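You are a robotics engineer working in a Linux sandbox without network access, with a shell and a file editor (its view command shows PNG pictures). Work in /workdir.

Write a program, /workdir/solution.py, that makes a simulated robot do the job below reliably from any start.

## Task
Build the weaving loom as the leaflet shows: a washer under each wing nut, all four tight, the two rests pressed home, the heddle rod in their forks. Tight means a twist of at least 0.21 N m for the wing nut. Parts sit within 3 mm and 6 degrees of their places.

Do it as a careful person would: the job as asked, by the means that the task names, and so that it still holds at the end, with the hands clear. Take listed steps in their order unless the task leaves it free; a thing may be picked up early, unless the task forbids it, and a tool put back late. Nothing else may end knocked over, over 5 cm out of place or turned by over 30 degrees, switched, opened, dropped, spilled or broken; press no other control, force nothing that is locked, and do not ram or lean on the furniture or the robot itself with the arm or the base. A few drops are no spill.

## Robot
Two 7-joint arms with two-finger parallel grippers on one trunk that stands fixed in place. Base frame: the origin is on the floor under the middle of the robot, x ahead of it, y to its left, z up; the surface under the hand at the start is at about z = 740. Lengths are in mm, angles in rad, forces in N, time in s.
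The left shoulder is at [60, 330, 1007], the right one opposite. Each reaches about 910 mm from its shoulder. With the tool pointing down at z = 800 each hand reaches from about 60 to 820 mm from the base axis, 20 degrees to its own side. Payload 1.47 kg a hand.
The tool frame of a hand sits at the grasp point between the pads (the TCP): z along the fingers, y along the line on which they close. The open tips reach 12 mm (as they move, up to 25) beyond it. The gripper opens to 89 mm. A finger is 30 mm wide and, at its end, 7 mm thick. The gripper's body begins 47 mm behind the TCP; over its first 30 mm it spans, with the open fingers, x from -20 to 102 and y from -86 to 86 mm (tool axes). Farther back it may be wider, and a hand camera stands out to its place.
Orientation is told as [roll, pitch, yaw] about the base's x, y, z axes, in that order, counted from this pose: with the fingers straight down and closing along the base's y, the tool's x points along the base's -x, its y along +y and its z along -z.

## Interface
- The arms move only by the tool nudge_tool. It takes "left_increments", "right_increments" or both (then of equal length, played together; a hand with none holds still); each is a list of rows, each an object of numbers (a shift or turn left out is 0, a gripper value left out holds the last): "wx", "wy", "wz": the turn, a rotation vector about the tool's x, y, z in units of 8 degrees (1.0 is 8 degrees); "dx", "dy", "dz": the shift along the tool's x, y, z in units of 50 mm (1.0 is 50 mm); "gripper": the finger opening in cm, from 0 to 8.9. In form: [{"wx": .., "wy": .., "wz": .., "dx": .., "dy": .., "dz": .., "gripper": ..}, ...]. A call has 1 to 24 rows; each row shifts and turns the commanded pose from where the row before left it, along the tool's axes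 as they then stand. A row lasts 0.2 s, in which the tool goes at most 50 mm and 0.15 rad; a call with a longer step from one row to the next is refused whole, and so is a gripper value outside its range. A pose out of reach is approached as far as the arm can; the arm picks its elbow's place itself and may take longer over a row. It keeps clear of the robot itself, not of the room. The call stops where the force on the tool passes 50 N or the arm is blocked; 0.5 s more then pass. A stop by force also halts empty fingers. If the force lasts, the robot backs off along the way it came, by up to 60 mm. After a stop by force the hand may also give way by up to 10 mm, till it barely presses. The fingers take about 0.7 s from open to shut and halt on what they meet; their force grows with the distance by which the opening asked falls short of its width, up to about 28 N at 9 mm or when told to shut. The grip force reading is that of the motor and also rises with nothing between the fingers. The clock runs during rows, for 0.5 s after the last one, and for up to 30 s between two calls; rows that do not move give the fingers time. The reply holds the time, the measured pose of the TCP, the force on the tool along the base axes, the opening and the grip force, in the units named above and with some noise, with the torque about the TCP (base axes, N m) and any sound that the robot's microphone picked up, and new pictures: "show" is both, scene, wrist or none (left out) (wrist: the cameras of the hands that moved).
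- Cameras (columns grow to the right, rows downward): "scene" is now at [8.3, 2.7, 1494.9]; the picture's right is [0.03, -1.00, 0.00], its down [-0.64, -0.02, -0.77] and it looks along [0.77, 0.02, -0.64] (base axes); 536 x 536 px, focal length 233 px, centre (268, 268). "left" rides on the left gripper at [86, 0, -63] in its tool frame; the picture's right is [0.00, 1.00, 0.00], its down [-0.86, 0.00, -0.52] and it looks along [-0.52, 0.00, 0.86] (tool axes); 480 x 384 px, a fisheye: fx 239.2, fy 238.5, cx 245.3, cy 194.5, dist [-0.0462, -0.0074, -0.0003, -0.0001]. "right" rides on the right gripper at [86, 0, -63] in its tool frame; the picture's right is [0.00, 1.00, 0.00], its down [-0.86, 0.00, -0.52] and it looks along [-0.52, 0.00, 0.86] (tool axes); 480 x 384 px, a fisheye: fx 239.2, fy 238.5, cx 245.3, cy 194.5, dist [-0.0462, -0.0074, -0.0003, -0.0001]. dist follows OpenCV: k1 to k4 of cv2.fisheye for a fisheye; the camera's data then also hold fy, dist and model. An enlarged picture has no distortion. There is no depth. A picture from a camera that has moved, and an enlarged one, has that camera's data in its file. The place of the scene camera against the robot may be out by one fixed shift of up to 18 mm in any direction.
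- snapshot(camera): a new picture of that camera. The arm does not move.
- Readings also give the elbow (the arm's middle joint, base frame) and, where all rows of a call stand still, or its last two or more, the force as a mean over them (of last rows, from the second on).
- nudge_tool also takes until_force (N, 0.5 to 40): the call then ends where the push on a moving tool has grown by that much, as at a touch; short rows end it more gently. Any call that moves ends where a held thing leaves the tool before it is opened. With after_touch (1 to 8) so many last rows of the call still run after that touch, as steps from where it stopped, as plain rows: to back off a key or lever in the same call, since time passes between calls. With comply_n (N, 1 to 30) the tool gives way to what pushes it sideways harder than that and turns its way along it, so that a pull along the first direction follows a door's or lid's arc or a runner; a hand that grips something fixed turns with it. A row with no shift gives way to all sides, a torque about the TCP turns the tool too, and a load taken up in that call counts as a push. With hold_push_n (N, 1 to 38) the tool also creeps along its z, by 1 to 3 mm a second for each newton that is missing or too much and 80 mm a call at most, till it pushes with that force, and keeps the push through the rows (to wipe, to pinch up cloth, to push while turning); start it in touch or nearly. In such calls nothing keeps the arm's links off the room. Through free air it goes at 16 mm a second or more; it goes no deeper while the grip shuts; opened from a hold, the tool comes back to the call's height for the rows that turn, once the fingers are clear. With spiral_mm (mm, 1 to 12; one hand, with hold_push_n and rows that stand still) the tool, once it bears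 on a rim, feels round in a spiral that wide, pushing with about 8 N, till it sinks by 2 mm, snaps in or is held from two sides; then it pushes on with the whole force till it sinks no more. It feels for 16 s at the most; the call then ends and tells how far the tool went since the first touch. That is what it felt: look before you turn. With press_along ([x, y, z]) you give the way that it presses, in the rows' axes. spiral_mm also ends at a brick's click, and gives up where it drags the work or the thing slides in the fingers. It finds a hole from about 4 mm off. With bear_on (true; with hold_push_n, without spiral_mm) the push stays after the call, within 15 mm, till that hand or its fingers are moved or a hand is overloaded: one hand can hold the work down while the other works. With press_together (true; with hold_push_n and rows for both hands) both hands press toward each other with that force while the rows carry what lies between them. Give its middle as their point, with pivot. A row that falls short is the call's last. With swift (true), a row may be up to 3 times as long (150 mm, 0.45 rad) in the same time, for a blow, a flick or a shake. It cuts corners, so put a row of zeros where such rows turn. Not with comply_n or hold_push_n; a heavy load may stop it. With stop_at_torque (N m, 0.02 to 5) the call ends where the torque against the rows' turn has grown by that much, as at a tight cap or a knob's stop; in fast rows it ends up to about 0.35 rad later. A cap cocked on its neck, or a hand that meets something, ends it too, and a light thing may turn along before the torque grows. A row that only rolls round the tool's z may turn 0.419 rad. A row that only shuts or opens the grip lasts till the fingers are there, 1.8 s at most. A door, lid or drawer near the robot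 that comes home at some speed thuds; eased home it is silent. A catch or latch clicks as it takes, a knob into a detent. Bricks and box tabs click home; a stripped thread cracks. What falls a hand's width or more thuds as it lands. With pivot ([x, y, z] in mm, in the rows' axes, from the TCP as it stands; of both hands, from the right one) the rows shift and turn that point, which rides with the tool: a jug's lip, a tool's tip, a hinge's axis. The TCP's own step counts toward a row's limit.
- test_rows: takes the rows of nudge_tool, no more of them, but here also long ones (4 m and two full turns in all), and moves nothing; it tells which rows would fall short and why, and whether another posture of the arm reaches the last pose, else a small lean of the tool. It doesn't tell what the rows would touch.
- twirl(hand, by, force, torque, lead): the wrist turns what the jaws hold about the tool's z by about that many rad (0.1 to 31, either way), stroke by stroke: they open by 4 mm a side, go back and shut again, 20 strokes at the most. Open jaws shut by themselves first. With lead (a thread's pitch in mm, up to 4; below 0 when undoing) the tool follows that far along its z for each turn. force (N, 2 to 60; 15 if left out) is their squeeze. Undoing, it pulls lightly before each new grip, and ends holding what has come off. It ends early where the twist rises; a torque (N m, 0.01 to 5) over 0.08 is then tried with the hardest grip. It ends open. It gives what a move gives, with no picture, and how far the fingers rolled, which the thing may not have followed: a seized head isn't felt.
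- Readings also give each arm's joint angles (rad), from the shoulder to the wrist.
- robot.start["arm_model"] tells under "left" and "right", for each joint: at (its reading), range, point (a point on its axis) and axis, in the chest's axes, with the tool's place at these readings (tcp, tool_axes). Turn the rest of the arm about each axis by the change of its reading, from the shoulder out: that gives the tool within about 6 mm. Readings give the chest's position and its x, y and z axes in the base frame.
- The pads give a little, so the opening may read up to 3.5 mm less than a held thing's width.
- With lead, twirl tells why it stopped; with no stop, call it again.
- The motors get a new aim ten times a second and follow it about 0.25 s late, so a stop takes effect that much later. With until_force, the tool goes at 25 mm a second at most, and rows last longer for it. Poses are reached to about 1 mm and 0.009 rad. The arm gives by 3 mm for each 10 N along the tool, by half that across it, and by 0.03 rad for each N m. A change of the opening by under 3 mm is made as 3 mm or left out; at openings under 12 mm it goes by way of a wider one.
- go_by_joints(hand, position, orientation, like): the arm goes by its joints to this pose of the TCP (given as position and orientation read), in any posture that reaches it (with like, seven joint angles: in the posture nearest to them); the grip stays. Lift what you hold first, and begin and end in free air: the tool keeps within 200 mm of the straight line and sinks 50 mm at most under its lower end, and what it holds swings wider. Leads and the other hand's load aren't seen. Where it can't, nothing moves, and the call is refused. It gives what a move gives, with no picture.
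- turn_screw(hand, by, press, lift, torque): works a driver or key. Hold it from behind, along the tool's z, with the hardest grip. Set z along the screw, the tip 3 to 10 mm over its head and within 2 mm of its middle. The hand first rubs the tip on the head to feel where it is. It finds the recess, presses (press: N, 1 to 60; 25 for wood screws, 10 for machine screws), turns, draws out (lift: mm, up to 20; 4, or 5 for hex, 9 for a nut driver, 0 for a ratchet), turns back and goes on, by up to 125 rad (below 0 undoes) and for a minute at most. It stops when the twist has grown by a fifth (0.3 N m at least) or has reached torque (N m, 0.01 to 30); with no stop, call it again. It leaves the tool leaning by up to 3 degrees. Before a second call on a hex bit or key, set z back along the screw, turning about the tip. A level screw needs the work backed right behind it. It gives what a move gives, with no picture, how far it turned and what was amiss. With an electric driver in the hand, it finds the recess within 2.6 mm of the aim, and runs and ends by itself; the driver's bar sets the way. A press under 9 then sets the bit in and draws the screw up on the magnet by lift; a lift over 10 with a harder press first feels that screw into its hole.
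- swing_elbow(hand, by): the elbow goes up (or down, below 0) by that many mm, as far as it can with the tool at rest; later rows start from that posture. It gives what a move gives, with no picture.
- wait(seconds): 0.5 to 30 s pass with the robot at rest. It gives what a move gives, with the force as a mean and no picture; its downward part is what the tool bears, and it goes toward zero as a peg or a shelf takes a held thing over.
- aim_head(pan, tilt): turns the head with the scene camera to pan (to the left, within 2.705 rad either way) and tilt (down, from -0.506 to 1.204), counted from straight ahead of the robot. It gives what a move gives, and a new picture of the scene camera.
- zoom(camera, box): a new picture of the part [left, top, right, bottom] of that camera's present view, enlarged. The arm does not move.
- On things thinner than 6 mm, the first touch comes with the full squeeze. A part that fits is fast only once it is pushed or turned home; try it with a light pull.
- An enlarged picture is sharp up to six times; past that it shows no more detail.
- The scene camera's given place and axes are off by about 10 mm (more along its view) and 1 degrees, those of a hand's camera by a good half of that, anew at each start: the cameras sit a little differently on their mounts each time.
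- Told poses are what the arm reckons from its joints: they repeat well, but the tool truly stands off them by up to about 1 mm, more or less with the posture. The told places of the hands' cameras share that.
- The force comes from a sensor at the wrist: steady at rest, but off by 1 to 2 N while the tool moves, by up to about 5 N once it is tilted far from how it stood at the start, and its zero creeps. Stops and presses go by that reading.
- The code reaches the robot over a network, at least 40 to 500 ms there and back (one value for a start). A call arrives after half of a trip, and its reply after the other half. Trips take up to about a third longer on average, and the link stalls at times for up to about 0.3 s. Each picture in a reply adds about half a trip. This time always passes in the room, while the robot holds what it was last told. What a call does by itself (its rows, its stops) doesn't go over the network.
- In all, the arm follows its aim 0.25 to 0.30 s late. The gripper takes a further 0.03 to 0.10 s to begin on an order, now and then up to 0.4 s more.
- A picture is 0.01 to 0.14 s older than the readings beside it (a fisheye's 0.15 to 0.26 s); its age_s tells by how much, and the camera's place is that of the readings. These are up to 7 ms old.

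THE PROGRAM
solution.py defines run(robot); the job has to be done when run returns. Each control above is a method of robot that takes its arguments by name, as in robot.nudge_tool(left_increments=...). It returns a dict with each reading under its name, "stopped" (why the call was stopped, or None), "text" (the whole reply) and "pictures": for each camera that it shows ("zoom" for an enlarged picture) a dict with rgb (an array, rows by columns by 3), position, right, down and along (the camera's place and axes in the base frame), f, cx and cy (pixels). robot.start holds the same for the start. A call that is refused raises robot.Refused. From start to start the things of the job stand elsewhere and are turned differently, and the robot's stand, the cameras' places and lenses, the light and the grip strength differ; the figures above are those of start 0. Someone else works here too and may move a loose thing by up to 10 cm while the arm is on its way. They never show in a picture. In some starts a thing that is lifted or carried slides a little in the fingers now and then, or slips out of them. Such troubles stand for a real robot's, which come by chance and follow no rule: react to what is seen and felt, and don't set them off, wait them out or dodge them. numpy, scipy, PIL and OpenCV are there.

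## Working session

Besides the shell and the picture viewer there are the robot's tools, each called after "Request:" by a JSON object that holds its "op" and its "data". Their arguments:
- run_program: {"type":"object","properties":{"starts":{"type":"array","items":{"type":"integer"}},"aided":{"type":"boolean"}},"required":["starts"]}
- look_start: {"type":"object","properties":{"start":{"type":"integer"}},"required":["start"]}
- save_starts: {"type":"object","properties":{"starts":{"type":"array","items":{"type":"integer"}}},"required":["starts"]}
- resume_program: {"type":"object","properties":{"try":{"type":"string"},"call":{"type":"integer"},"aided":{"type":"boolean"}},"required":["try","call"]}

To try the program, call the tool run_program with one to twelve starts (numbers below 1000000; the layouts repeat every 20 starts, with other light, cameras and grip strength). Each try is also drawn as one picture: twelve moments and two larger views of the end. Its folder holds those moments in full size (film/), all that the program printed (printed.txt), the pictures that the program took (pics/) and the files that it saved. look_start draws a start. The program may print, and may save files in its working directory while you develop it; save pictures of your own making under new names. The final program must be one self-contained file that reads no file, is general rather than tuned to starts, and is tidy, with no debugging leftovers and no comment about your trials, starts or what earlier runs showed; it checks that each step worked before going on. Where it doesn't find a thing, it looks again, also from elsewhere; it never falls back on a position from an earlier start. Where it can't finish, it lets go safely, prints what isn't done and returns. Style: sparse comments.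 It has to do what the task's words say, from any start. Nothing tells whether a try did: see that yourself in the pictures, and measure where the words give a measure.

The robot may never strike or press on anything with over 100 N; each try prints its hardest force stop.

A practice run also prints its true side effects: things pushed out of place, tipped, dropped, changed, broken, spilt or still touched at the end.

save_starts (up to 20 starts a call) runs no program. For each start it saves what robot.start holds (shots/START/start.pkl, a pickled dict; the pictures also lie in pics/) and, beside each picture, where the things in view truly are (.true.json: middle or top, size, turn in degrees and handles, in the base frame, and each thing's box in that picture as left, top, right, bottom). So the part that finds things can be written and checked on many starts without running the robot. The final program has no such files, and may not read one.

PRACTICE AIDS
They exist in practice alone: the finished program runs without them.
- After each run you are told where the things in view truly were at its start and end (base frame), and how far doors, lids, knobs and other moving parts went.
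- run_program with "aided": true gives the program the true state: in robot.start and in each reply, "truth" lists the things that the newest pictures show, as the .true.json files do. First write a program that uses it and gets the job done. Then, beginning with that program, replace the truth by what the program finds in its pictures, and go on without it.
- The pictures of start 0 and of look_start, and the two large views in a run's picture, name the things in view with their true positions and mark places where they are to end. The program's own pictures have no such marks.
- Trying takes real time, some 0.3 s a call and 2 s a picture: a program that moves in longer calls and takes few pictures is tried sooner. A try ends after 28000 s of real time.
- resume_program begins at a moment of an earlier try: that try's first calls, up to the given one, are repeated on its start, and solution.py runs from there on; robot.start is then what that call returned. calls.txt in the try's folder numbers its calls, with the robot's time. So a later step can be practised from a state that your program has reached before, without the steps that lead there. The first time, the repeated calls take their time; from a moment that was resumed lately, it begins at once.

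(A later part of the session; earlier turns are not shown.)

```bash
cd /workdir && cat job.py
```

```text
from work import *

BEAM_TOP = RAIL_H + BEAM_H
CORNERS = np.array([(s * HOLE_X, t * STUD_X, STUD_TOP) for s in (1, -1) for t in (1, -1)])
PLACES = [(kind, slot) for kind in (rail, beam, washer, nut, rest, rod) for slot in range(kind.count)]
PINCH_Z = 11 + tip_depth(2.5)
SNUG, TIGHT, TWIST_PER_RAD, HOLD_DOWN = 0.11, 0.35, 0.5, 26
PATIENCE_S = 3300


def any_way(place):
    return [(0.0, frame(rz(a), place)) for a in np.arange(12) * np.pi / 6]


def narrowing(shear):
    """The share of their distance that the rails keep when the frame is sheared by so much."""
    return np.sqrt(np.maximum(1 - (shear / (2 * HOLE_X)) ** 2, 0.1))


def upright(thing):
    return thing.T[2, 2] > 0.98


class Frame(Worker):
    """Keeps track of what is built. The site has the rails along its y; slots count from far to near and from left to right."""

    site = checked = None

    def mounted(self, kind, slot):
        return next((t for t in self.bench.all(kind, built=True) if t.slot == slot), None)

    def built(self):
        return [t for t in self.bench.things[1:] if t.built]

    def tight_nuts(self):
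        return [t for t in self.bench.all(nut) if t.fast]

    @property
    def stage(self):
        return len(self.built()), len(self.tight_nuts())

    def mount(self, thing, slot):
        thing.built, thing.slot = True, slot
        thing.offset = inv(self.place(thing.kind, slot)) @ thing.T

    def stud_tops(self):
        return np.array([top for side in (0, 1) for top in
                         sorted(apply(self.mounted(rail, side).T, [(s * STUD_X, 0, STUD_TOP) for s in (1, -1)]), key=lambda p: -p[1])])

    def place(self, kind, slot):
        """Where a part belongs, as the rails lie now."""
        if kind is rail:
            return self.site @ frame(p=(HOLE_X, -HOLE_X)[slot] * X) @ QUARTER
        if kind is rest:
            return self.mounted(rail, slot).T @ frame(p=RAIL_H * UP)
        tops = self.stud_tops()
        if kind in (washer, nut):
            return frame(p=tops[slot] + (BEAM_TOP + WASHER_H * (kind is nut) - STUD_TOP) * UP)
        a, b = tops[[slot, slot + 2]] if kind is beam else (tops[:2].mean(0), tops[2:].mean(0))
        return frame(heading(a - b), (a + b) / 2 + (RAIL_H + 28 * (kind is rod) - STUD_TOP) * UP)

    def follow_rails(self, poses):
        """Puts the rails at these poses, and the site and all that is built on them to suit."""
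        for side, T in enumerate(poses):
            self.mounted(rail, side).T = T
        tops = self.stud_tops()
        self.site = frame(heading(tops[0] - tops[1]), np.r_[tops[:2, :2].mean(0), BOARD_Z]) @ inv(QUARTER) @ frame(p=-HOLE_X * X)
        for t in self.built():
            t.T = t.T if t.kind is rail else self.place(t.kind, t.slot) @ t.offset

    def framed(self):
        return len(self.bench.all(beam, built=True)) == 2

    def layout(self):
        """The middle and the yaw of the two rails, and how far the near one lies to the left of the far one."""
        far, near = (self.mounted(rail, side).T for side in (0, 1))
        yaw = np.mean([wrap(yaw_of(T) - np.pi / 2, np.pi) for T in (far, near)])
        return np.r_[(far + near)[:2, 3] / 2, yaw, (near - far)[:3, 3] @ rz(yaw) @ Y]

    def lay_out(self, x, y, yaw, shear):
        poses = [frame(rz(yaw), [x, y, BOARD_Z]) @ frame(p=[s * HOLE_X * narrowing(shear), -s * shear / 2, 0]) @ QUARTER for s in (1, -1)]
        self.follow_rails([nearer_way(T, self.mounted(rail, side).T) for side, T in enumerate(poses)])

    def locate(self, views):
        """Finds the frame by its colours, wherever it was pushed."""
        best, rng, layers = self.layout(), np.random.default_rng(0), []
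        corner, across = best[:2] - 320, np.linspace(-1, 1, 4)
        on_rails = [(s * HOLE_X + 15 * u, v) for s in (1, -1) for u in across for v in np.linspace(-95, 95, 11)]
        on_beams = [(u, (STUD_X, -STUD_X)[t.slot] + 14 * v) for t in self.bench.all(beam, built=True)
                    for u in np.linspace(-109, 109, 11) for v in across]
        for kind, points, z in ((rail, on_rails, 0), (rail, on_rails, RAIL_H), (beam, on_beams, RAIL_H), (beam, on_beams, BEAM_TOP)):
            P = grid(*(np.arange(c, c + 640, 2.0) for c in corner), BOARD_Z + z)
            layers.append((top_view(views, P, lambda view, Q: evidence(view, kind, Q, [])), *np.transpose(points)))

        def scores(trials):
            x, y, yaw, shear = trials.T[..., None]
            found = []
            for level, u, v in layers:
                at = x + 1j * y + np.exp(1j * yaw) * (u * narrowing(shear) + 1j * (v - shear * u / (2 * HOLE_X)))
                found.append(sample(level, (np.stack([at.imag, at.real], -1) - corner[::-1]) / 2))
            return np.hstack(found).mean(1)

        for width in (60, 60, 60, 25, 25, 10, 10, 4, 4, 1.5):
            trials = np.vstack([best, best + rng.normal(size=(1500, 4)) * [width, width, width / 250, min(width, 5)]])
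            best = trials[scores(trials).argmax()]
        if scores(best[None])[0] < 0.25:
            raise Lost('the frame is not in sight')
        self.lay_out(*best)

    def refit(self, views, point, reach=4.0, around=45):
        """Moves the rails to suit these views of what lies around the point, the last view most closely."""
        if self.framed():
            self.lay_out(*self.layout())
        rails = [self.mounted(rail, side).T for side in (0, 1)]
        rails = [frame(rz(yaw_of(T)), np.r_[T[:2, 3], BOARD_Z]) for T in rails]
        centre, axes = frame(p=point), self.site[:3, :3]
        shares = [(T[:3, 3] - point) @ axes[:, 0] / (2 * HOLE_X) for T in rails]
        near = self.bench.near(point, around + 45)
        parts = [t for t in near if t in self.built() and t.kind is not nut and t.gap(point)[0] < around]
        sights = [[v.behind([t for t in near if t is not own]) for v in views] for own in parts]
        askew = [(v.tool - views[-1].tool)[:3, 1] for v in views]

        def move(x):
            whole = nudged(centre, np.r_[x[:3], 0, 0, x[3]]) @ inv(centre)
            self.follow_rails([whole @ nudged(T, share * np.r_[axes[:, :2] @ x[4:6], 0, 0, x[6]]) for T, share in zip(rails, shares)])

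        def place(x):
            move(x)
            play = {beam: np.r_[x[8:10], 0], washer: np.r_[x[10:12], 0]}
            return [(v, t.kind.shape, shifted(t.T, play.get(t.kind, 0) + x[7] * by))
                    for t, sight in zip(parts, sights) for v, by in zip(sight, askew)]

        loose = 0.4 if self.framed() else reach
        best, most = np.zeros(12), 0.35 * self.strictness
        for wide, tinted in ((reach, 0.6), (reach, 0), (3 * reach, 0.6)):
            x, met = fit(place, [wide, wide, 1.2, 0.4 * wide, loose, wide, loose, 0.7, 0.6, 0.6, 0.3, 0.3], wide, rounds=8, tinted=tinted)
            best, most = (x, met) if met > most + 0.05 else (best, most)
            if most > 0.7:
                break
        move(best)
        if not best.any():
            raise Lost('the frame is not where it was')

    def gauge(self, views, kind, slot):
        """The pose of a part at that place in these views, or None if they show none."""
        known, home = self.mounted(kind, slot), self.place(kind, slot)
        if kind is nut:
            starts, spread, reach = [lifted(home, h) @ frame(rz(k * np.pi / 6)) for h in (1.5, 6) for k in range(6)], [0.3, 0.3, 3, 0, 0, 20], 3
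        elif kind is rest:
            starts, spread, reach = [lifted(home, h) for h in (0, 4, 8)], [0.5, 0.5, 3, 1, 1, 1], 2
        else:
            starts, spread, reach = [known.T if kind is rail else home], [0.7, 0.7, 0.5, 0, 0, 0.3], 1.5
        T, met = max((self.bench.fit(views, Thing(kind, T), spread, reach, [known], rounds=8, tinted=0) for T in starts), key=lambda f: f[1])
        if kind is nut:
            met = 1.3 * np.sqrt(met * max(agreement(view, Thing(nut, T), []) for view in views))
        return T if met > 0.35 else None

    def covered(self, thing):
        under_nut = thing.kind is washer and self.mounted(nut, thing.slot)
        return under_nut or any(t.middle[2] > thing.middle[2] + 1 and t.gap(thing.points).min() < 2 for t in self.built())

    def audit(self):
        """Looks straight down on the rails: measures them and sees what is on them; gives the parts that are gone."""
        tops = self.stud_tops()
        spots = [tops[0], tops[:2].mean(0), tops[1], tops[3], tops[2:].mean(0), tops[2]]
        spots = spots if len(self.built()) >= PLACES.index((rest, 0)) else [spots[k] for k in (0, 2, 3, 5)]
        stands = {hand: [hand.eye_pose(spot, (0, 0.5, -0.5)[self.surveys % 3], 135) for spot in spots] for hand in self.hands}
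        hand = max(self.hands, key=lambda h: min(h.arm.slack(T) for T in stands[h]))
        self.go(hand, hand.above(stands[hand][0], 0), opening=89)
        views = []
        for spot, stand in zip(spots, stands[hand]):
            hand.insist(hand.move(hand.above(stand, 0), pause=2))
            views.append(hand.look(spot - 20 * UP, 42))
        self.refit(views, self.site[:3, 3], 4, 200)
        gone = [t for t in self.built() if not t.fast and not self.covered(t) and self.gauge(views, t.kind, t.slot) is None]
        self.bench.things = [t for t in self.bench.things if t not in gone]
        for kind, slot in PLACES[2:]:
            if not self.mounted(kind, slot) and all(self.mounted(*place) for place in PLACES[:PLACES.index((kind, 0))]):
                T = self.gauge(views, kind, slot)
                if T is not None:
                    self.bench.things.append(Thing(kind, T))
                    self.mount(self.bench.things[-1], slot)
        self.checked = self.stage
        return gone

    def check(self):
        for thing in self.audit():
            raise Lost(f'a {thing.kind.name} is not in its place')

    def take_stock(self, views):
        self.checked = None
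        self.bench.things = [t for t in self.bench.things if t.built]
        if self.bench.all(beam):
            self.locate(views)
            self.refit(views, self.site[:3, 3], 4, 200)
        else:
            for thing in self.built():
                thing.T, met = self.bench.fit(views, thing, [4, 4, 0.3, 0.1, 0.1, 2], 4)
                thing.built = met > 0.5
        if len(self.bench.all(rail, built=True)) == 2:
            self.audit()
        super().take_stock(views)


class Loom(Frame):
    """The steps of the job."""

    def begin(self):
        def cost(site):
            x, y = (site[:3, 3] - self.bench.board[:3, 3])[:2]
            blocking = sum(self.in_the_way(t, site) for t in self.bench.things[1:])
            return 0.4 * max(20 - self.slack_at(apply(site, CORNERS)), 0) + blocking + abs(x + 55) / 50 + abs(y - 30) / 200

        self.prepare()
        sites = (self.bench.board @ frame(p=[x, y, 0]) for x in (-68, -62, -55) for y in range(-20, 150, 10))
        self.site = self.first_site = min(sites, key=cost)
        self.slides = Counter()

    def slack_at(self, tops):
        tools = frames(pointing(0), tops + 35 * UP)
        return np.max([hand.arm.slack(tools) for hand in self.hands], 0).min()

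    def in_the_way(self, thing, site):
        return (not thing.built and thing.kind is not rail
                and (np.abs(apply(inv(site), thing.points)[:, :2]) < [HOLE_X + 24, 146]).all(1).any())

    def lay_rail(self):
        """Lays a rail, or first clears one thing out of its way."""
        for kind in {t.kind for t in self.bench.things if self.in_the_way(t, self.site)}:
            self.loose(kind)
        blocking = [t for t in self.bench.things if self.in_the_way(t, self.site)]
        slots = [side for side in (0, 1) if not self.mounted(rail, side)]
        if blocking:
            return self.put_aside(blocking[0])
        if len(self.loose(rail)) < len(slots):
            raise Lost('a rail is missing')
        options = []
        for thing, side in product(self.loose(rail), slots):
            place = Thing(rail, self.place(rail, side))
            if all(place.gap(t.points).min() > 5 for t in self.bench.all(rail) if t is not thing):
                carry = self.planner.carries(thing, thing.T, either_way(place.T), GRIPS[rail])
                options.append((carry.cost if carry else 99, thing, side))
        if not options:
            return self.put_aside(min(self.loose(rail), key=lambda t: t.middle[0]))
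        _, thing, side = min(options, key=lambda o: o[0])
        self.put(self.fetch(rail, either_way(self.place(rail, side)), suits=lambda t: t is thing), 0.35)
        self.mount(thing, side)
        self.site = nearer_way(thing.T, self.place(rail, side)) @ inv(self.place(rail, side)) @ self.site
        self.checked = None

    def askew(self):
        """Whether the near rail lies off its place beside the far one."""
        count, tight = self.stage
        if self.framed():
            share = abs(self.shear()) / (3.5 if count < 9 else {0: 1.6, 1: 2.4}.get(tight, 2.8))
        else:
            share = max(abs(self.shear()) / 3.5, np.abs((apply(inv(self.site), self.stud_tops()) - CORNERS)[2:, 0]).max() / 1.5)
        return share > 1 + self.slides[count] / 8

    def astray(self):
        """Whether the frame has been turned, or pushed to where it is hard to reach."""
        count, tight = self.stage
        turned = abs(yaw_of(inv(self.first_site) @ self.site)) > 0.2 + self.slides[count] / 30
        needed = min(self.slack_at(apply(self.first_site, CORNERS)) - 10, 10) - 2 * self.slides[count]
        return self.framed() and tight < 4 and (turned or self.slack_at(self.stud_tops()) < needed)

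    def shear(self):
        """How far the near rail has to move along its length."""
        return (self.place(rail, 1) - self.mounted(rail, 1).T)[:3, 3] @ self.site[:3, 1]

    def square(self):
        drift = (self.first_site - self.site)[:3, 3] @ self.site[:3, 1]
        if self.astray() and abs(drift) > 20:
            self.slide_frame(drift)
        else:
            if self.tight_nuts() and not self.astray():
                self.loosen_nuts()
                self.check()
            self.slide_rail()
        self.slides[self.stage[0]] += 1

    def slide(self, thing, change):
        """Grips a part of the frame and moves it so over the board; gives its pose before that, or None if the grip failed."""
        self.checked = None
        carry = self.planner.carries(thing, thing.T, [(0, thing.T)], GRIPS[thing.kind])
        carry = carry and self.approach(carry)
        if not (carry and self.clasp(carry)):
            return None
        hand, start = carry.hand, thing.T
        self.regard(hand)
        tool = change @ carry.tool @ carry.grasp @ inv(hand.grasp)
        tool = frame(rz(yaw_of(tool @ inv(hand.pose))) @ hand.pose[:3, :3], np.r_[tool[:2, 3], hand.pose[2, 3]])
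        hand.insist(hand.move(tool, step=1 + np.linalg.norm(tool - hand.pose) / 20, pause=1))
        hand.settle(tool, 0.3, STUD_X)
        self.let_go(hand, carry.release)
        return start

    def slide_rail(self):
        """Slides the near rail until the frame is square, or with the whole frame back to where that was begun."""
< truncated lines 300-352 >
...a part that was let go is in its place, and counts it as built if so."""
        hand, thing.T = self.busy[0], nearer_way(self.place(thing.kind, slot), thing.T)
        self.mount(thing, slot)
        if self.gauge(self.pictures_of(hand, thing), thing.kind, slot) is None:
            thing.built = False
            raise Lost(f'a {thing.kind.name} is not in its place')

    def lay_beam(self, end):
        carry = self.fetch(beam, either_way(self.place(beam, end)))
        hand, entry = carry.hand, STUD_TOP - RAIL_H

        def tool():
            return nearer_way(self.place(beam, end), carry.goal) @ inv(hand.grasp)

        for _ in range(3):
            self.go(hand, hand.above(shifted(tool(), (-90, 90)[end] * self.site[:3, 1]), entry + 60))
            self.regard(hand)
            tops = self.stud_tops()[[end, end + 2]]
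            self.refit([hand.look(top - 10 * UP, 30) for top in tops], tops.mean(0), 3, HOLE_X)
            hand.insist(hand.move(lifted(tool(), entry + 22)))
            self.line_up(hand, tool(), entry + 3, 0.3)
            if self.ease_in(hand, lifted(tool(), entry - 7), 2, 4) and self.lower(hand, tool(), 1.0, force=7) < 6:
                self.let_go(hand, carry.release, 70)
                return self.set_in(carry.thing, end)
            self.rise(hand, entry + 20)
        raise Trouble('a beam does not go onto its studs')

    def put_washer(self, corner):
        carry = self.fetch(washer, any_way(self.stud_tops()[corner] - 6 * UP))
        hand, thing = carry.hand, carry.thing
        for _ in range(3):
            self.go(hand, hand.above(carry.goal @ inv(hand.grasp), 35))
            self.sight_stud(hand, corner, hand.winding)
            tool = frame(rz(yaw_of(thing.T)), self.stud_tops()[corner]) @ inv(hand.grasp)
            depth = min(apply(tool, np.vstack(finger_parts(hand.opening)))[:, 2].min() - BOARD_Z - BEAM_TOP - 1, 7)
            if depth < 3.3:
                raise Trouble('a washer has slid in the fingers')
            self.line_up(hand, tool, 3, 0.3)
            if self.ease_in(hand, lifted(tool, -depth), max(depth - 4, 1.2), 4.5):
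                self.let_go(hand, carry.release, 30)
                return self.set_in(thing, corner)
            self.rise(hand, 25)
        raise Trouble('a washer does not go onto its stud')

    def start_nut(self, corner):
        """Sets a wing nut on the stud and screws it on, or first stands one on its foot."""
        goals = any_way(self.stud_tops()[corner])
        if not self.planner.cheapest(self.loose(nut, upright), lambda thing: goals, [NUT_WINGS]):
            return self.put(self.fetch(nut, self.planner.upright_goals()))
        carry = self.fetch(nut, goals, [NUT_WINGS], upright)
        hand, thing = carry.hand, carry.thing
        for _ in range(3):
            self.go(hand, hand.above(carry.goal @ inv(carry.grasp), 30))
            if self.gauge(self.sight_stud(hand, corner, 1.8)[1:], washer, corner) is None:
                raise Lost('a washer is not in its place')
            if np.linalg.norm(hand.grasp[:2, 3]) > 4.5 or not upright(thing):
                raise Trouble('a wing nut has slid in the fingers')
            tool = shifted(hand.aim, self.stud_tops()[corner] - apply(hand.aim, hand.grasp[:3, 3]))
            self.line_up(hand, tool, 2.5, 0.3)
            if self.ease_in(hand, lifted(tool, -5), 3, 3) or self.caught(hand):
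                hand.load = None
                self.mount(thing, corner)
                return self.screw_on(corner, hand)
            self.rise(hand, 25)
        raise Trouble('a wing nut does not go onto its stud')

    def pinch_nut(self, corner, winding=1.8):
        """Takes a nut on its stud by the wings, with the wrist wound to about that angle."""
        thing = self.mounted(nut, corner)
        tool = frame(pointing(0), self.place(nut, corner)[:3, 3] + PINCH_Z * UP)
        hand = max(self.hands, key=lambda h: min(h.arm.slack(tool), 40) + 20 * (h in self.busy))
        self.go(hand, hand.above(tool, 35), opening=AROUND_NUT)
        views = []
        for angle in (winding - 1.5, winding):
            hand.insist(hand.follow(hand.wound(angle), pause=2))
            views.append(hand.look(thing.middle, 26))
        self.refit(views, thing.middle, 3)
        T = self.gauge(views, nut, corner)
        if T is None:
            raise Lost('a wing nut is not to be seen on its stud')
        thing.T = frame(rz(yaw_of(T)), np.r_[self.stud_tops()[corner][:2], T[2, 3]])
        hand.insist(hand.follow(hand.rolled(-wrap(yaw_of(T) - yaw_of(hand.aim) + 0.6, np.pi) + 0.6), pause=1))
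        tool = frame(hand.aim[:3, :3], thing.T[:3, 3] + PINCH_Z * UP)
        self.line_up(hand, tool, 20)
        if self.lower(hand, tool) > 2:
            raise Trouble('the hand does not get around a wing nut')
        hand.in_air = hand.felt
        hand.grip(0)
        return hand

    def grip_anew(self, hand, place):
        """Lets go of the wings, goes back by half a turn if the wrist has room for that, and pinches them again.

        Tells how much higher than at that place it had to grip to stay clear of the hub.
        """
        hand.aim = hand.pose
        back = frame(rz(yaw_of(hand.pose)) @ np.diag([1, -1, -1]), place)
        poses = [back @ frame(rz(-np.pi * k / 8)) for k in range(1 + 8 * (hand.winding < -0.3))]
        hand.insist(hand.follow([hand.aim] + poses, pause=2, openings={0: AROUND_NUT}))
        hand.in_air = hand.felt
        for raised in (0, 2, 4):
            hand.follow([shifted(hand.aim, place + raised * UP - hand.pose[:3, 3])], pause=2, openings={2: 0})
            if 1.5 < hand.opening < 4:
                return raised
            hand.grip(AROUND_NUT)
        raise Lost('the wings of a nut are not between the fingers')

    def screw_on(self, corner, hand=None):
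        """Runs a nut down by half turns and tightens it; the first nut is left loose until the frame has been checked."""
        first, hand = hand and not self.tight_nuts(), hand or self.pinch_nut(corner)
        thing, seat = self.mounted(nut, corner), self.place(nut, corner)[:3, 3]
        gap = min(thing.T[2, 3] - seat[2], 5.5)
        for _ in range(26):
            twist = hand.wring(HOLD_DOWN, self.tightening(hand)) if thing.snug else 0
            thing.fast = twist >= TIGHT
            if thing.fast:
                print(f'Wing nut {corner + 1} is tight at {twist:.2f} N m.')
                break
            start, axis = hand.winding, apply(inv(hand.pose), thing.T[:3, 3]) * [1, 1, 0]
            aside = np.linalg.norm(axis) > 1.8
            stroke = hand.rolled(min(start + 2.8, np.pi), 0.135 if gap < 1.4 or aside else 0.41, axis * aside)
            thing.snug = bool(hand.follow(stroke, hold_push_n=4, stop_at_torque=SNUG))
            gap = max(gap - (start - hand.winding) / 6, 0)
            thing.T = frame(rz(yaw_of(hand.pose)), seat + gap * UP)
            self.mount(thing, corner)
            if thing.snug and first and gap < 1.4:
                hand.follow(hand.rolled(-0.4, 0.2))
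                break
            gap += self.grip_anew(hand, seat + (gap + PINCH_Z) * UP) / 2
        else:
            raise Trouble('a wing nut does not get tight')
        thing.T = frame(rz(yaw_of(hand.pose)), seat)
        self.mount(thing, corner)
        self.let_go(hand, AROUND_NUT, 30)

    def tightening(self, hand):
        """The steps by which the pinched nut is turned on until it is tight, or is found to be loose still."""
        start, twist = hand.winding, 0.0
        while twist < TIGHT and hand.winding > -2.5 and start - hand.winding < (0.9 if twist < 0.1 else 1.8):
            yield np.clip((TIGHT + 0.04 - twist) / TWIST_PER_RAD, 0.1, 0.4) if twist else 0.2
            twist = hand.borne[3]

    def loosen_nuts(self):
        self.checked = None
        for thing in self.tight_nuts():
            hand = self.pinch_nut(thing.slot, 0.3)
            thing.fast, thing.snug = False, True
            hand.wring(HOLD_DOWN, (-0.3, -0.7))
            self.let_go(hand, AROUND_NUT, 30)

    def put_rest(self, side):
        carry = self.fetch(rest, either_way(lifted(self.place(rest, side), 3)))
        hand, thing, snaps = carry.hand, carry.thing, carry.hand.snaps

        def tool():
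            return nearer_way(self.place(rest, side), carry.goal) @ inv(hand.grasp)

        for _ in range(3):
            self.go(hand, hand.above(tool(), 55))
            middle = self.place(rest, side)[:3, 3]
            self.refit([hand.look(middle, 35)], middle, 3)
            self.regard(hand)
            self.line_up(hand, tool(), 14.5)
            if hand.snaps > snaps or self.ease_in(hand, lifted(tool(), 8), 1.5, 6) or hand.snaps > snaps or self.caught(hand):
                if hand.snaps == snaps:
                    self.lower(hand, tool(), force=15)
                thing.T, thing.fast = tool() @ hand.grasp, hand.snaps > snaps
                self.mount(thing, side)
                return self.let_go(hand, carry.release)
            self.rise(hand, 25)
        raise Trouble('a rest does not go into its holes')

    def press_rest(self, side):
        """Presses on the fork, harder and harder, until the rest snaps home."""
        thing = self.mounted(rest, side)

        def tool():
            return frame(pointing(yaw_of(self.site)), self.place(rest, side)[:3, 3] + (REST_H + tip_depth(24)) * UP)

        hand = max(self.hands, key=lambda h: min(h.arm.slack(tool()), 40) + 20 * (h in self.busy))
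        self.go(hand, hand.above(tool(), 45), opening=24)
        self.find_rest(hand, side)
        self.line_up(hand, tool(), 20)
        snaps = hand.snaps
        self.lower(hand, tool(), 2)
        for force in (12, 20, 28, 38):
            if hand.snaps == snaps:
                hand.follow([hand.aim] * 8, hold_push_n=force)
                hand.aim = hand.pose
        if hand.snaps == snaps:
            hand.shift(-16 * UP, step=0.7, until_force=40)
        self.rise(hand, 45)
        if hand.snaps > snaps or self.find_rest(hand, side) < 2:
            thing.T, thing.fast = nearer_way(self.place(rest, side), thing.T), True
            self.mount(thing, side)

    def find_rest(self, hand, side):
        """Measures a rest on its rail; tells how high it stands over its place."""
        middle = self.mounted(rest, side).middle
        views = [hand.look(middle, 40)]
        self.refit(views, middle, 3)
        T = self.gauge(views, rest, side)
        if T is None:
            raise Lost('a rest is not in its place')
        return (T - self.place(rest, side))[2, 3]

    def put_rod(self):
        carry = self.fetch(rod, either_way(self.place(rod, 0)))
        hand = carry.hand

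        def tool():
            return nearer_way(self.place(rod, 0), carry.goal) @ inv(hand.grasp)

        self.go(hand, hand.above(shifted(tool(), -70 * self.site[:3, 1]), 60))
        self.regard(hand)
        middles = np.array([self.mounted(rest, side).middle for side in (0, 1)])
        self.refit([hand.look(middle, 36) for middle in middles], middles.mean(0), 3, HOLE_X)
        hand.insist(hand.move(lifted(tool(), 40)))
        self.line_up(hand, tool(), 18, 0.4)
        if not self.ease_in(hand, tool(), 2.5, 5):
            raise Trouble('the rod does not go into the forks')
        self.let_go(hand, carry.release, 70)
        self.set_in(carry.thing, 0)

    def undone(self):
        """What is still to do, in order: words, step and its arguments."""
        if self.site is None:
            yield 'find the parts', self.begin
            return
        for side in range(2):
            if not self.mounted(rail, side):
                yield f'lay rail {side + 1}', self.lay_rail
        count, tight = self.stage
        if len(self.bench.all(rail, built=True)) == 2:
            if self.checked is None or (self.checked != self.stage and (count in (2, 8, 9, 12, len(PLACES)) and tight in (0, 4) or tight == 1)):
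                yield 'check the frame', self.check
            elif self.checked == self.stage and (self.askew() or self.astray()):
                yield 'square the frame', self.square
        for end in range(2):
            if not self.mounted(beam, end):
                yield f'lay beam {end + 1}', self.lay_beam, end
        for corner in (0, 2, 1, 3):
            if not self.mounted(washer, corner):
                yield f'put on washer {corner + 1}', self.put_washer, corner
        for corner in range(4):
            if not self.mounted(nut, corner):
                yield f'screw on wing nut {corner + 1}', self.start_nut, corner
            elif not self.mounted(nut, corner).fast:
                yield f'tighten wing nut {corner + 1}', self.screw_on, corner
        for side in range(2):
            if not self.mounted(rest, side):
                yield f'set in rest {side + 1}', self.put_rest, side
            elif not self.mounted(rest, side).fast:
                yield f'press home rest {side + 1}', self.press_rest, side
        if not self.mounted(rod, 0):
            yield 'lay the heddle rod in the forks', self.put_rod

    def free_hands(self):
        for hand in self.hands:
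            if hand.load and not hand.load.built:
                self.put_back(hand)
            elif hand.opening < 85:
                hand.load = None
                hand.grip(max(hand.opening + 5, AROUND_NUT * (hand.opening < 12)))
            if hand.pose[2, 3] < SWING_Z:
                self.rise(hand, 50)

    def build(self):
        """Does step after step; after a mishap it puts down what it holds and looks at everything anew."""
        tries, mishaps, upset = Counter(), Counter(), False
        while True:
            words, step, *arguments = next(self.undone(), (None, None))
            count = self.site is not None and len(self.built())
            tries[words, upset, count] += 1
            if step is None or tries[words, upset, count] > 12 or self.state['time_s'] > PATIENCE_S:
                return
            self.strictness = max(1 - 0.1 * mishaps[count], 0.6)
            try:
                if upset:
                    self.free_hands()
                    if self.site is not None:
                        self.survey()
                else:
                    step(*arguments)
                upset = False
            except MISHAPS as trouble:
                print(f'{words}: {trouble}')
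                mishaps[count] += 1
                upset = True

    def withdraw(self):
        for _ in range(3):
            try:
                self.free_hands()
                for hand in self.busy:
                    self.park(hand)
                return
            except MISHAPS as trouble:
                print(trouble)


def run(robot):
    loom = Loom(robot)
    loom.build()
    loom.withdraw()
    left = [words for words, *_ in loom.undone()]
    print('Not done: ' + ', '.join(left) if left else 'The loom is built.')
```

```bash
cd /workdir && sed -n 296,356p job.py
```

```text
        return start

    def slide_rail(self):
        """Slides the near rail until the frame is square, or with the whole frame back to where that was begun."""
        far, thing = (self.mounted(rail, side) for side in (0, 1))
        change = nearer_way(self.place(rail, 1), thing.T) @ inv(thing.T)
        if self.astray():
            change = self.first_site @ inv(self.site) @ (np.eye(4) if self.tight_nuts() else change)
        elif self.framed():
            play = 1.5 * np.sign(self.shear()) * bool(self.bench.all(nut, built=True))
            change = frame(p=(self.place(rail, 1) - thing.T)[:3, 3] + play * self.site[:3, 1])
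        start = self.slide(thing, change)
        if start is not None and self.framed():
            drawn = thing.T @ inv(start) @ far.T
            if not self.tight_nuts():
                drawn[:3, 3] = thing.T[:3, 3] + 2 * HOLE_X * unit((far.T - thing.T)[:3, 3])
            self.follow_rails([drawn, thing.T])

    def slide_frame(self, by):
        """Draws the frame so far to the left by one of its beams."""
        handle = self.mounted(beam, int(by < 0))
        start = self.slide(handle, frame(p=by * self.site[:3, 1]))
        if start is not None:
            self.follow_rails([shifted(self.mounted(rail, k).T, (handle.T - start)[:3, 3] * [1, 1, 0]) for k in (0, 1)])

    def edge_out(self, thing):
        """Where the frame hems the washer in, draws that up to a beam and slides the frame over it."""
        u, v, z = apply(inv(self.site), thing.middle)
        if not self.framed() or z > 8 or abs(u) > HOLE_X or abs(v) > STUD_X + 26:
            return super().edge_out(thing)
        along, inner, outer = self.site[:3, 1], STUD_X - 34, STUD_X + 38

        def cost(side):
            site = shifted(self.site, -side * (outer - max(side * v, inner)) * along)
            off_board = not -90 < (site - self.bench.board)[1, 3] < 280
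            blocking = sum(self.in_the_way(t, site) for t in self.bench.things if t is not thing)
            return 9 * off_board + blocking + max(10 - self.slack_at(apply(site, CORNERS)), 0) / 10 - side * v / 60

        side = min((1, -1), key=cost)
        if side * v < inner - 8 and self.drag(thing, [(0, side * along, inner - side * v)]):
            return
        self.slide_frame(-side * (outer - side * v))
        thing.studied = False
        self.check()

    def sight_stud(self, hand, corner, last):
        """Measures a stud from two sides, turning the wrist in between and at last to that angle, and then the load."""
        top, views = self.stud_tops()[corner], []
        for angle in (last - 1.45 * np.sign(last), last):
            hand.insist(hand.follow(hand.wound(angle), pause=2))
            views.append(hand.look(top - 10 * UP, 24))
        self.refit(views, top)
        self.regard(hand)
        return views

    def set_in(self, thing, slot):
        """Looks whether a part that was let go is in its place, and counts it as built if so."""
        hand, thing.T = self.busy[0], nearer_way(self.place(thing.kind, slot), thing.T)
        self.mount(thing, slot)
        if self.gauge(self.pictures_of(hand, thing), thing.kind, slot) is None:
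            thing.built = False
```

```bash
cd /workdir && cat work.py
```

```text
from plan import *

AROUND_NUT, DRAG_N = 42, 12


def righted(thing):
    """Its pose once it has rocked onto its foot."""
    rim = frame(p=thing.points[thing.points[:, 2].argmin()])
    rock = turn(unit(np.cross(thing.T[:3, 2], UP)) * np.arccos(min(thing.T[2, 2], 1)))
    return rim @ frame(rock) @ inv(rim) @ thing.T


class Worker:
    """Finds, takes and puts down things with either hand."""

    def __init__(self, robot):
        self.robot, self.state = robot, dict(robot.start)
        self.hands = [Hand(robot, self.state, name) for name in ('left', 'right')]
        self.busy = list(self.hands)
        self.bench = self.planner = self.carry = None
        self.surveys, self.strictness = 0, 1.0

    def park(self, hand):
        hand.travel(frame(pointing(0, 0.1), [380, 520 * hand.side, 980]), self.bench.wall if self.bench else np.inf)

    def go(self, hand, goal, **how):
        for other in self.busy:
            if other is not hand:
                self.park(other)
        self.busy = [hand]
        try:
            hand.travel(goal, self.bench.wall, **how)
        except Refusal:
            if hand.load:
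                self.planner.failed.append((hand, self.carry.goal @ inv(self.carry.grasp)))
            raise

    def prepare(self):
        try:
            self.bench = Bench([View(picture) for picture in self.state['pictures'].values()])
        except Trouble:
            views = []
            for hand in self.hands:
                hand.travel(frame(pointing(0, 0.2), [480, 280 * hand.side, 1080]))
                views.append(hand.view(self.robot.snapshot(camera=hand.name)['pictures'][hand.name]))
            self.bench = Bench(views)
        self.planner = Planner(self.bench, self.hands)
        for hand in self.hands:
            hand.study_fingers()
        self.busy, views = [], []
        for hand in self.hands:
            middle = apply(self.bench.board, [-70, 330 * hand.side, 0])
            self.go(hand, hand.above(hand.eye_pose(middle, 2.2 * hand.side, 200), 0), opening=89)
            side = [hand.look(middle + [x, 0, 0], 130) for x in (-40, 160)]
            tiles = self.overview(hand, 0)
            board = refine(side + tiles, BOARD, self.bench.board, [20, 20, 0, 0, 0, 3], 25, step=12)[0]
            hand.fix, self.bench.holders.T, _ = hand.fit_mount(hand.fix, 5, [side, tiles], board)
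            hand.cast = self.bench.cast(tiles)
            for view in tiles:
                view.T, view.cast = view.told @ hand.fix, hand.cast
            views += tiles
        self.take_stock(views)

    def overview(self, hand, variant):
        """Enlarged pictures of the hand's half of the table; each variant is taken from another place."""
        x, y, yaw = ((-130, 250, 0), (-180, 150, 0.7), (-150, 330, -0.7))[variant % 3]
        place = apply(self.bench.board, [x, y * hand.side, 310])
        self.go(hand, hand.above(frame(pointing(yaw * hand.side, 0.2), place), 0), opening=89)
        return [hand.look(apply(self.bench.board, [x, y * hand.side, 0]), 125 + 35 * abs(yaw))
                for x in (-290, -70, 110) for y in (110, 330, 520)]

    def survey(self):
        self.surveys += 1
        self.take_stock([view for hand in self.hands for view in self.overview(hand, self.surveys)])

    def take_stock(self, views):
        bench = self.bench
        bench.things = [t for t in bench.things if t.built]
        for kind in (rail, beam, rod, nut, rest, washer):
            bench.search(views, kind, kind.count - len(bench.all(kind)), bench.board[:2, 3] - [420, 560], (600, 1170))

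    def pictures_of(self, hand, thing):
        if thing.kind.radius < 60:
            return [hand.look(thing.points, 9)]
        along = thing.kind.points[:, 0]
        return [hand.look(thing.points[s * along > 20], 8) for s in (1, -1)]

    def inspect(self, hand, thing):
        """Measures where a loose thing lies from where the hand is."""
        bench, views = self.bench, self.pictures_of(hand, thing)
        if thing.kind in LYING:
            found, sure = bench.best_pose(views, thing.kind, thing.middle, [thing], guesses=[thing.T])
            T, good = found.T, sure > (0.25 if same_turn(found.T[:3, :3], thing.T[:3, :3], 0.15) else 0.4) * self.strictness
        else:
            T, met = bench.close_pose(views, thing)
            good = met > 0.55 * self.strictness
        if not good:
            raise Lost(f'a {thing.kind.name} is not where it was')
        thing.T, thing.studied = T, True

    def stand_over(self, point, height):
        """Brings a hand's camera so high over the point, and gives that hand."""
        stands = [(min(hand.arm.slack(T), 60) + 20 * (hand in self.busy) - 18 * abs(yaw), hand, hand.above(T, 0))
                  for hand, yaw in product(self.hands, both(0.7, 1.4, 2.1)) for T in [hand.eye_pose(point + 25 * rz(yaw) @ X, yaw, height)]]
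        for _, hand, stand in sorted(stands, key=lambda s: -s[0]):
            if hand.arm.posture(stand) is not None:
                break
        self.go(hand, stand, opening=89)
        return hand

    def study(self, thing):
        """Looks closely, from two sides, at a small thing and those of its kind next to it."""
        bench, kind = self.bench, thing.kind
        group = [t for t in bench.all(kind, built=False) if not t.studied and np.linalg.norm(t.middle - thing.middle) < 2 * kind.radius]
        points = np.vstack([t.points for t in group])
        hand = self.stand_over(points.mean(0), 160)
        views = [hand.look(points, 0.6 * kind.radius)]
        aside = max((hand.aim @ frame(p=70 * s * Y) for s in (1, -1)), key=hand.arm.slack)
        hand.insist(hand.move(hand.above(aside, 0), pause=2))
        views.append(hand.look(points, 0.6 * kind.radius))
        bench.things = [t for t in bench.things if t not in group]
        found = bench.search(views, kind, len(group), points.min(0)[:2] - 15, np.ptp(points, axis=0)[:2] + 30)
        for t in found:
            guesses = [old.T for old in (t, *group) if np.linalg.norm(old.middle - t.middle) < kind.radius]
            better, sure = bench.best_pose(views, kind, t.middle, [t], guesses=guesses)
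            t.T, t.studied = better.T, sure > 0.25 * self.strictness
        if sum(t.studied for t in found) < len(group):
            raise Lost(f'a {kind.name} is not where it was')

    def regard(self, hand):
        """Measures how the load sits in the hand."""
        thing, views = hand.load, self.pictures_of(hand, hand.load)
        thing.T = views[0].tool @ hand.grasp
        T, met = self.bench.held_pose(views, thing, hand.opening < 5)
        if met < 0.55 * self.strictness:
            raise Lost(f'the {thing.kind.name} is not to be seen in the hand')
        thing.T, hand.grasp = T, inv(views[0].tool) @ T

    def lower(self, hand, goal, beyond=0.0, force=3.5):
        """Goes down to the pose, slowly at last, and stops at a touch; tells how far above the pose it ends."""
        end = shifted(hand.aim, goal[:3, 3] - hand.pose[:3, 3])
        slow = lifted(end, min(4, hand.aim[2, 3] - end[2, 3]))
        hand.follow(hand.way(hand.aim, slow, 10) + hand.way(slow, lifted(end, -beyond), 1), until_force=force)
        return hand.pose[2, 3] - goal[2, 3]

    def ease_in(self, hand, goal, short, force):
        """Lowers the load to the pose, feeling around where it bears on a rim; tells whether it ends less than so short."""
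        axes, centre = heading(hand.aim[:3, 0]), apply(goal, hand.grasp[:3, 3])
        ways = [np.r_[s * axes[:, k], 0, 0, 0] for k in (0, 1) for s in (1, -1, 0)]
        ways += [np.r_[0, 0, 0, 0, 0, 2 * s] for s in (1, -1, 0) if hand.load.kind is rest]
        for width in (0, 1.5, 2.5):
            if width:
                pressed = frame(p=-centre) @ lifted(hand.aim, -1.0)
                poses = [nudged(frame(p=centre), width * way) @ pressed for way in ways]
                hand.move(*(T for T in poses for _ in range(2)), until_force=15)
            if self.lower(hand, goal, 0.5, force) < short:
                return True
        return False

    def caught(self, hand):
        """Lifts the load a little; where the frame comes up with it, sets it down again and tells so."""
        start = hand.pose
        hand.move(lifted(hand.aim, 8), step=2, pause=6)
        if hand.borne[2] > -0.6:
            return False
        self.lower(hand, start, 1.0)
        return True

    def snagged(self, hand):
        """Whether the load hangs on what is built."""
        near = self.bench.near(hand.load.middle, 30, [self.bench.holders])
        return hand.load.kind in LYING and any(t.built for t in near) and self.caught(hand)

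    def line_up(self, hand, goal, height, within=0.35, **how):
        """Goes to that height straight above the pose, exactly; with a load it stops at a touch."""
        over = lifted(goal, height)
        hand.insist(hand.move(over, pause=1, **(dict(step=10, until_force=6) if hand.load else how)))
        hand.settle(over, within, hand.load.kind.radius if hand.load else 30)

    def rise(self, hand, height):
        goal = hand.above(hand.aim, height)
        for _ in range(4):
            first = lifted(hand.aim, min(10, height))
            stopped = hand.follow(hand.way(hand.aim, first, 4) + hand.way(first, goal, 20), pause=2)
            if not stopped:
                break
        hand.insist(stopped)

    def approach(self, carry):
        """Looks at the thing from above its grip; gives the same carry for where it truly lies, if there is one."""
        hand, thing = carry.hand, carry.thing
        self.go(hand, hand.above(carry.tool, 70 if thing.kind.radius > 60 else 42), opening=carry.opening)
        self.inspect(hand, thing)
        exact = self.planner.carries(thing, thing.T, either_way(carry.goal), [carry.grip], [hand], carry.cost + 3)
        if exact and angle_of(exact.tool[:3, :3].T @ carry.tool[:3, :3]) < 0.4 and np.linalg.norm((exact.tool - carry.tool)[:3, 3]) < 60:
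            return exact
        self.planner.failed.append((hand, carry.tool))
        return None

    def clasp(self, carry):
        """Goes down around the thing and grips it; tells whether that worked."""
        hand, grip = carry.hand, carry.grip
        self.line_up(hand, carry.tool, 35, openings={0: carry.opening})
        tips = apply(carry.tool, grip.lows)
        grounded = (tips[:, 2] - self.bench.ground(tips, 1.5)).min() < 0.8
        for other in self.bench.near(carry.thing.middle, carry.thing.kind.radius + 5):
            other.studied &= other.gap(carry.thing.points).min() > 4
        height = self.lower(hand, carry.tool, 2.0 * grounded)
        if height < 2.5:
            if grounded and height < 0.5:
                hand.shift(1.5 * UP, pause=1)
            if grip is OVER_EDGE:
                hand.shift(6 * unit((carry.thing.middle - hand.pose[:3, 3]) * [1, 1, 0]), step=0.7, until_force=3)
            hand.grip(max(grip.width - 9, 0))
            if max(grip.width - 4, 1.5) < hand.opening < grip.width + 2:
                self.carry = carry
                hand.load, hand.grasp = carry.thing, inv(hand.pose) @ carry.tool @ carry.grasp
                hand.grasp[1, 3] = carry.grasp[1, 3]
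                return True
            hand.grip(carry.opening)
        self.planner.failed.append((hand, carry.tool))
        self.rise(hand, 45)
        return False

    def take(self, carry):
        """Lifts the thing; gives the carry as it turned out, or None if the grip failed."""
        carry = self.approach(carry)
        if not (carry and self.clasp(carry)):
            return None
        if self.snagged(carry.hand):
            self.let_go(carry.hand, carry.opening)
            raise Lost(f'a {carry.thing.kind.name} is fast on the frame')
        self.rise(carry.hand, 45)
        self.regard(carry.hand)
        return carry

    def let_go(self, hand, opening, height=50):
        hand.load = None
        hand.grip(opening)
        self.rise(hand, height)

    def put(self, carry, within=0.8):
        """Sets the load down at the carry's goal and sees how it lies."""
        hand, thing = carry.hand, carry.thing
        planned = carry.goal @ inv(carry.grasp)
        self.go(hand, hand.above(planned, 35))
        self.regard(hand)
        tool = carry.goal @ inv(hand.grasp)
        if thing.kind in LYING:
            held, within = planned @ hand.grasp, 3
            tool = shifted(planned, (self.planner.laid(thing.kind, held[:3, :3], apply(carry.goal, thing.kind.middle)) - held)[:3, 3])
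        self.line_up(hand, tool, 10, within)
        beyond = 0.7 if thing.kind is nut else 2.0
        if self.lower(hand, tool, beyond) > 6 and self.lower(hand, tool, beyond, 7) > (9 if thing.kind in LYING else 6):
            raise Trouble(f'something is in the way of the {thing.kind.name}')
        self.let_go(hand, carry.release)
        if thing.kind is nut and thing.T[2, 2] > 0.6:
            thing.T = righted(thing)
        try:
            self.inspect(hand, thing)
        except Lost:
            if thing.kind not in LYING:
                raise
            thing.studied = False

    def put_back(self, hand):
        """Sets the load down where it was taken, or failing that where it is."""
        try:
            if self.snagged(hand):
                self.let_go(hand, self.carry.opening)
            elif hand.pose[2, 3] > self.carry.tool[2, 3] + 3:
                self.go(hand, hand.above(self.carry.tool, 45))
                hand.insist(hand.move(lifted(self.carry.tool, 30)))
        except Trouble as trouble:
            print(trouble)
        if hand.load:
            P = hand.load.points
            self.lower(hand, lifted(hand.pose, -(P[:, 2] - self.bench.ground(P)).min()), 2.0)
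            self.let_go(hand, self.carry.opening)

    def lay_over(self, carry):
        if carry := self.take(carry):
            self.put(carry)

    def put_aside(self, thing):
        self.put(self.fetch(thing.kind, self.planner.resting_goals(thing), suits=lambda t: t is thing))

    def make_room(self, things):
        """Moves one of the things, none of which can be gripped as needed, into the open, or moves what hems them in."""
        planner = self.planner
        carry = things[0].kind is nut and planner.cheapest(things, lambda thing: planner.level_goals(), [NUT_ENDS], 8)
        for distance in (45, 90):
            stroke = None if carry or distance < 90 or things[0].kind is washer else planner.push(things)
            for kind in LYING:
                if not carry and not (stroke and stroke[0] < -2.5):
                    near = self.loose(kind, lambda t: t not in things and min(t.gap(thing.middle)[0] for thing in things) < distance)
                    carry = planner.cheapest(near, planner.resting_goals, GRIPS[kind])
        if carry:
            return self.lay_over(carry)
        if stroke is None:
            raise Trouble(f'there is no way to take a {things[0].kind.name}')
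        self.push(*stroke[1:])

    def edge_out(self, thing):
        """Draws a washer that lies flat toward a corner of the board, or else an edge, over which its rim can be pinched."""
        planner, board, on_board = self.planner, self.bench.board, abs(thing.T[2, 3] - BOARD_Z) < 3
        corner = planner.on_corner(np.sign(apply(inv(board), thing.middle)[1]))
        lane = apply(board, box([-168], range(-440, -230, 5), [5]))
        if on_board and self.drag(thing, planner.drags_to_corner(thing)):
            thing.T = frame(corner[:3, :3], thing.T[:3, 3])
        elif on_board and (blocking := [t for kind in LYING for t in self.loose(kind, lambda t: t.gap(lane).min() < 24)]):
            self.put_aside(blocking[0])
        elif carry := planner.cheapest([thing], lambda t: planner.resting_goals(t) + [(3.0, corner)], [OVER_EDGE]):
            self.lay_over(carry)
        elif not self.drag(thing, planner.drags_to_edge(thing)):
            self.make_room([thing])

    def find_flat(self, hand, thing):
        """Measures where a flat washer lies against the edges around it."""
        bench, view = self.bench, hand.look(thing.middle, 40)
        bench.measure_edges(view, thing)
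        bench.things.remove(thing)
        found = bench.search([view], washer, 1, thing.middle[:2] - 35, (70, 70))
        if not found:
            raise Lost('a washer is not where it was')
        bench.things[-1] = thing
        thing.T, thing.studied = frame(thing.T[:3, :3], found[0].T[:3, 3]), True

    def drag(self, thing, ways):
        """Draws a flat washer one of these ways under the finger tips; tells whether any of them was open."""
        stroke = self.planner.drag(thing, ways)
        if stroke is None:
            return False
        hand, tool, d, length = stroke
        thing.T = frame(heading(d), thing.T[:3, 3])
        if length > 0.5:
            self.go(hand, hand.above(tool, 45), opening=0)
            self.line_up(hand, tool, 8, 0.5)
            hand.rest()
            hand.in_air = hand.felt
            if self.lower(hand, tool, 2.5, 2.5) < 2.5:
                hand.rub(DRAG_N, length * d)
                thing.T = shifted(thing.T, (hand.pose - tool)[:3, 3] * [1, 1, 0])
            else:
                self.planner.failed.append((hand, tool))
            self.rise(hand, 50)
            hand.grip(AROUND_NUT)
            self.find_flat(hand, thing)
        return True

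    def push(self, thing, hand, touch, d, length):
        start = shifted(touch, -5 * d)
        self.go(hand, hand.above(start, 45), opening=0)
        self.line_up(hand, start, 40, 0.6)
        self.planner.failed.append((hand, start))
        if self.lower(hand, start, force=2.5) < 2:
            hand.shift((length - (hand.pose - touch)[:3, 3] @ d) * d, step=4, until_force=10)
            thing.T = shifted(thing.T, max((hand.pose - touch)[:3, 3] @ d, 0) * d)
            hand.shift(-4 * d)
        self.rise(hand, 45)
        for other in self.bench.near(thing.middle, 50):
            other.studied = False

    def loose(self, kind, suits=lambda thing: True):
        """The loose things of a kind; those that may lie in any way have been looked at closely."""
        while kind in LYING and any(not t.studied for t in self.bench.all(kind, built=False)):
            self.study(next(t for t in self.bench.all(kind, built=False) if not t.studied))
        return [t for t in self.bench.all(kind, built=False) if suits(t)]

    def fetch(self, kind, goals, grips=None, suits=lambda thing: True):
        """Ends with a thing of the kind in a hand, in a grip that suits one of the (cost, pose) goals."""
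        for _ in range(16 if kind is washer else 10):
            things = self.loose(kind, suits)
            if not things:
                raise Lost(f'a {kind.name} is missing')
            carry, final = self.planner.first_carry(things, goals, grips or GRIPS[kind])
            if carry is None:
                flat = [t for t in things if kind is washer and abs(t.T[2, 3] - BOARD_Z - STRIP_H) > 3]
                if flat and not flat[0].studied:
                    self.find_flat(self.stand_over(flat[0].middle, 140), flat[0])
                self.edge_out(flat[0]) if flat else self.make_room(things)
                continue
            carry = self.take(carry)
            if carry and final:
                return carry
            if carry:
                self.put(carry)
        raise Trouble(f'a {kind.name} could not be taken')
```

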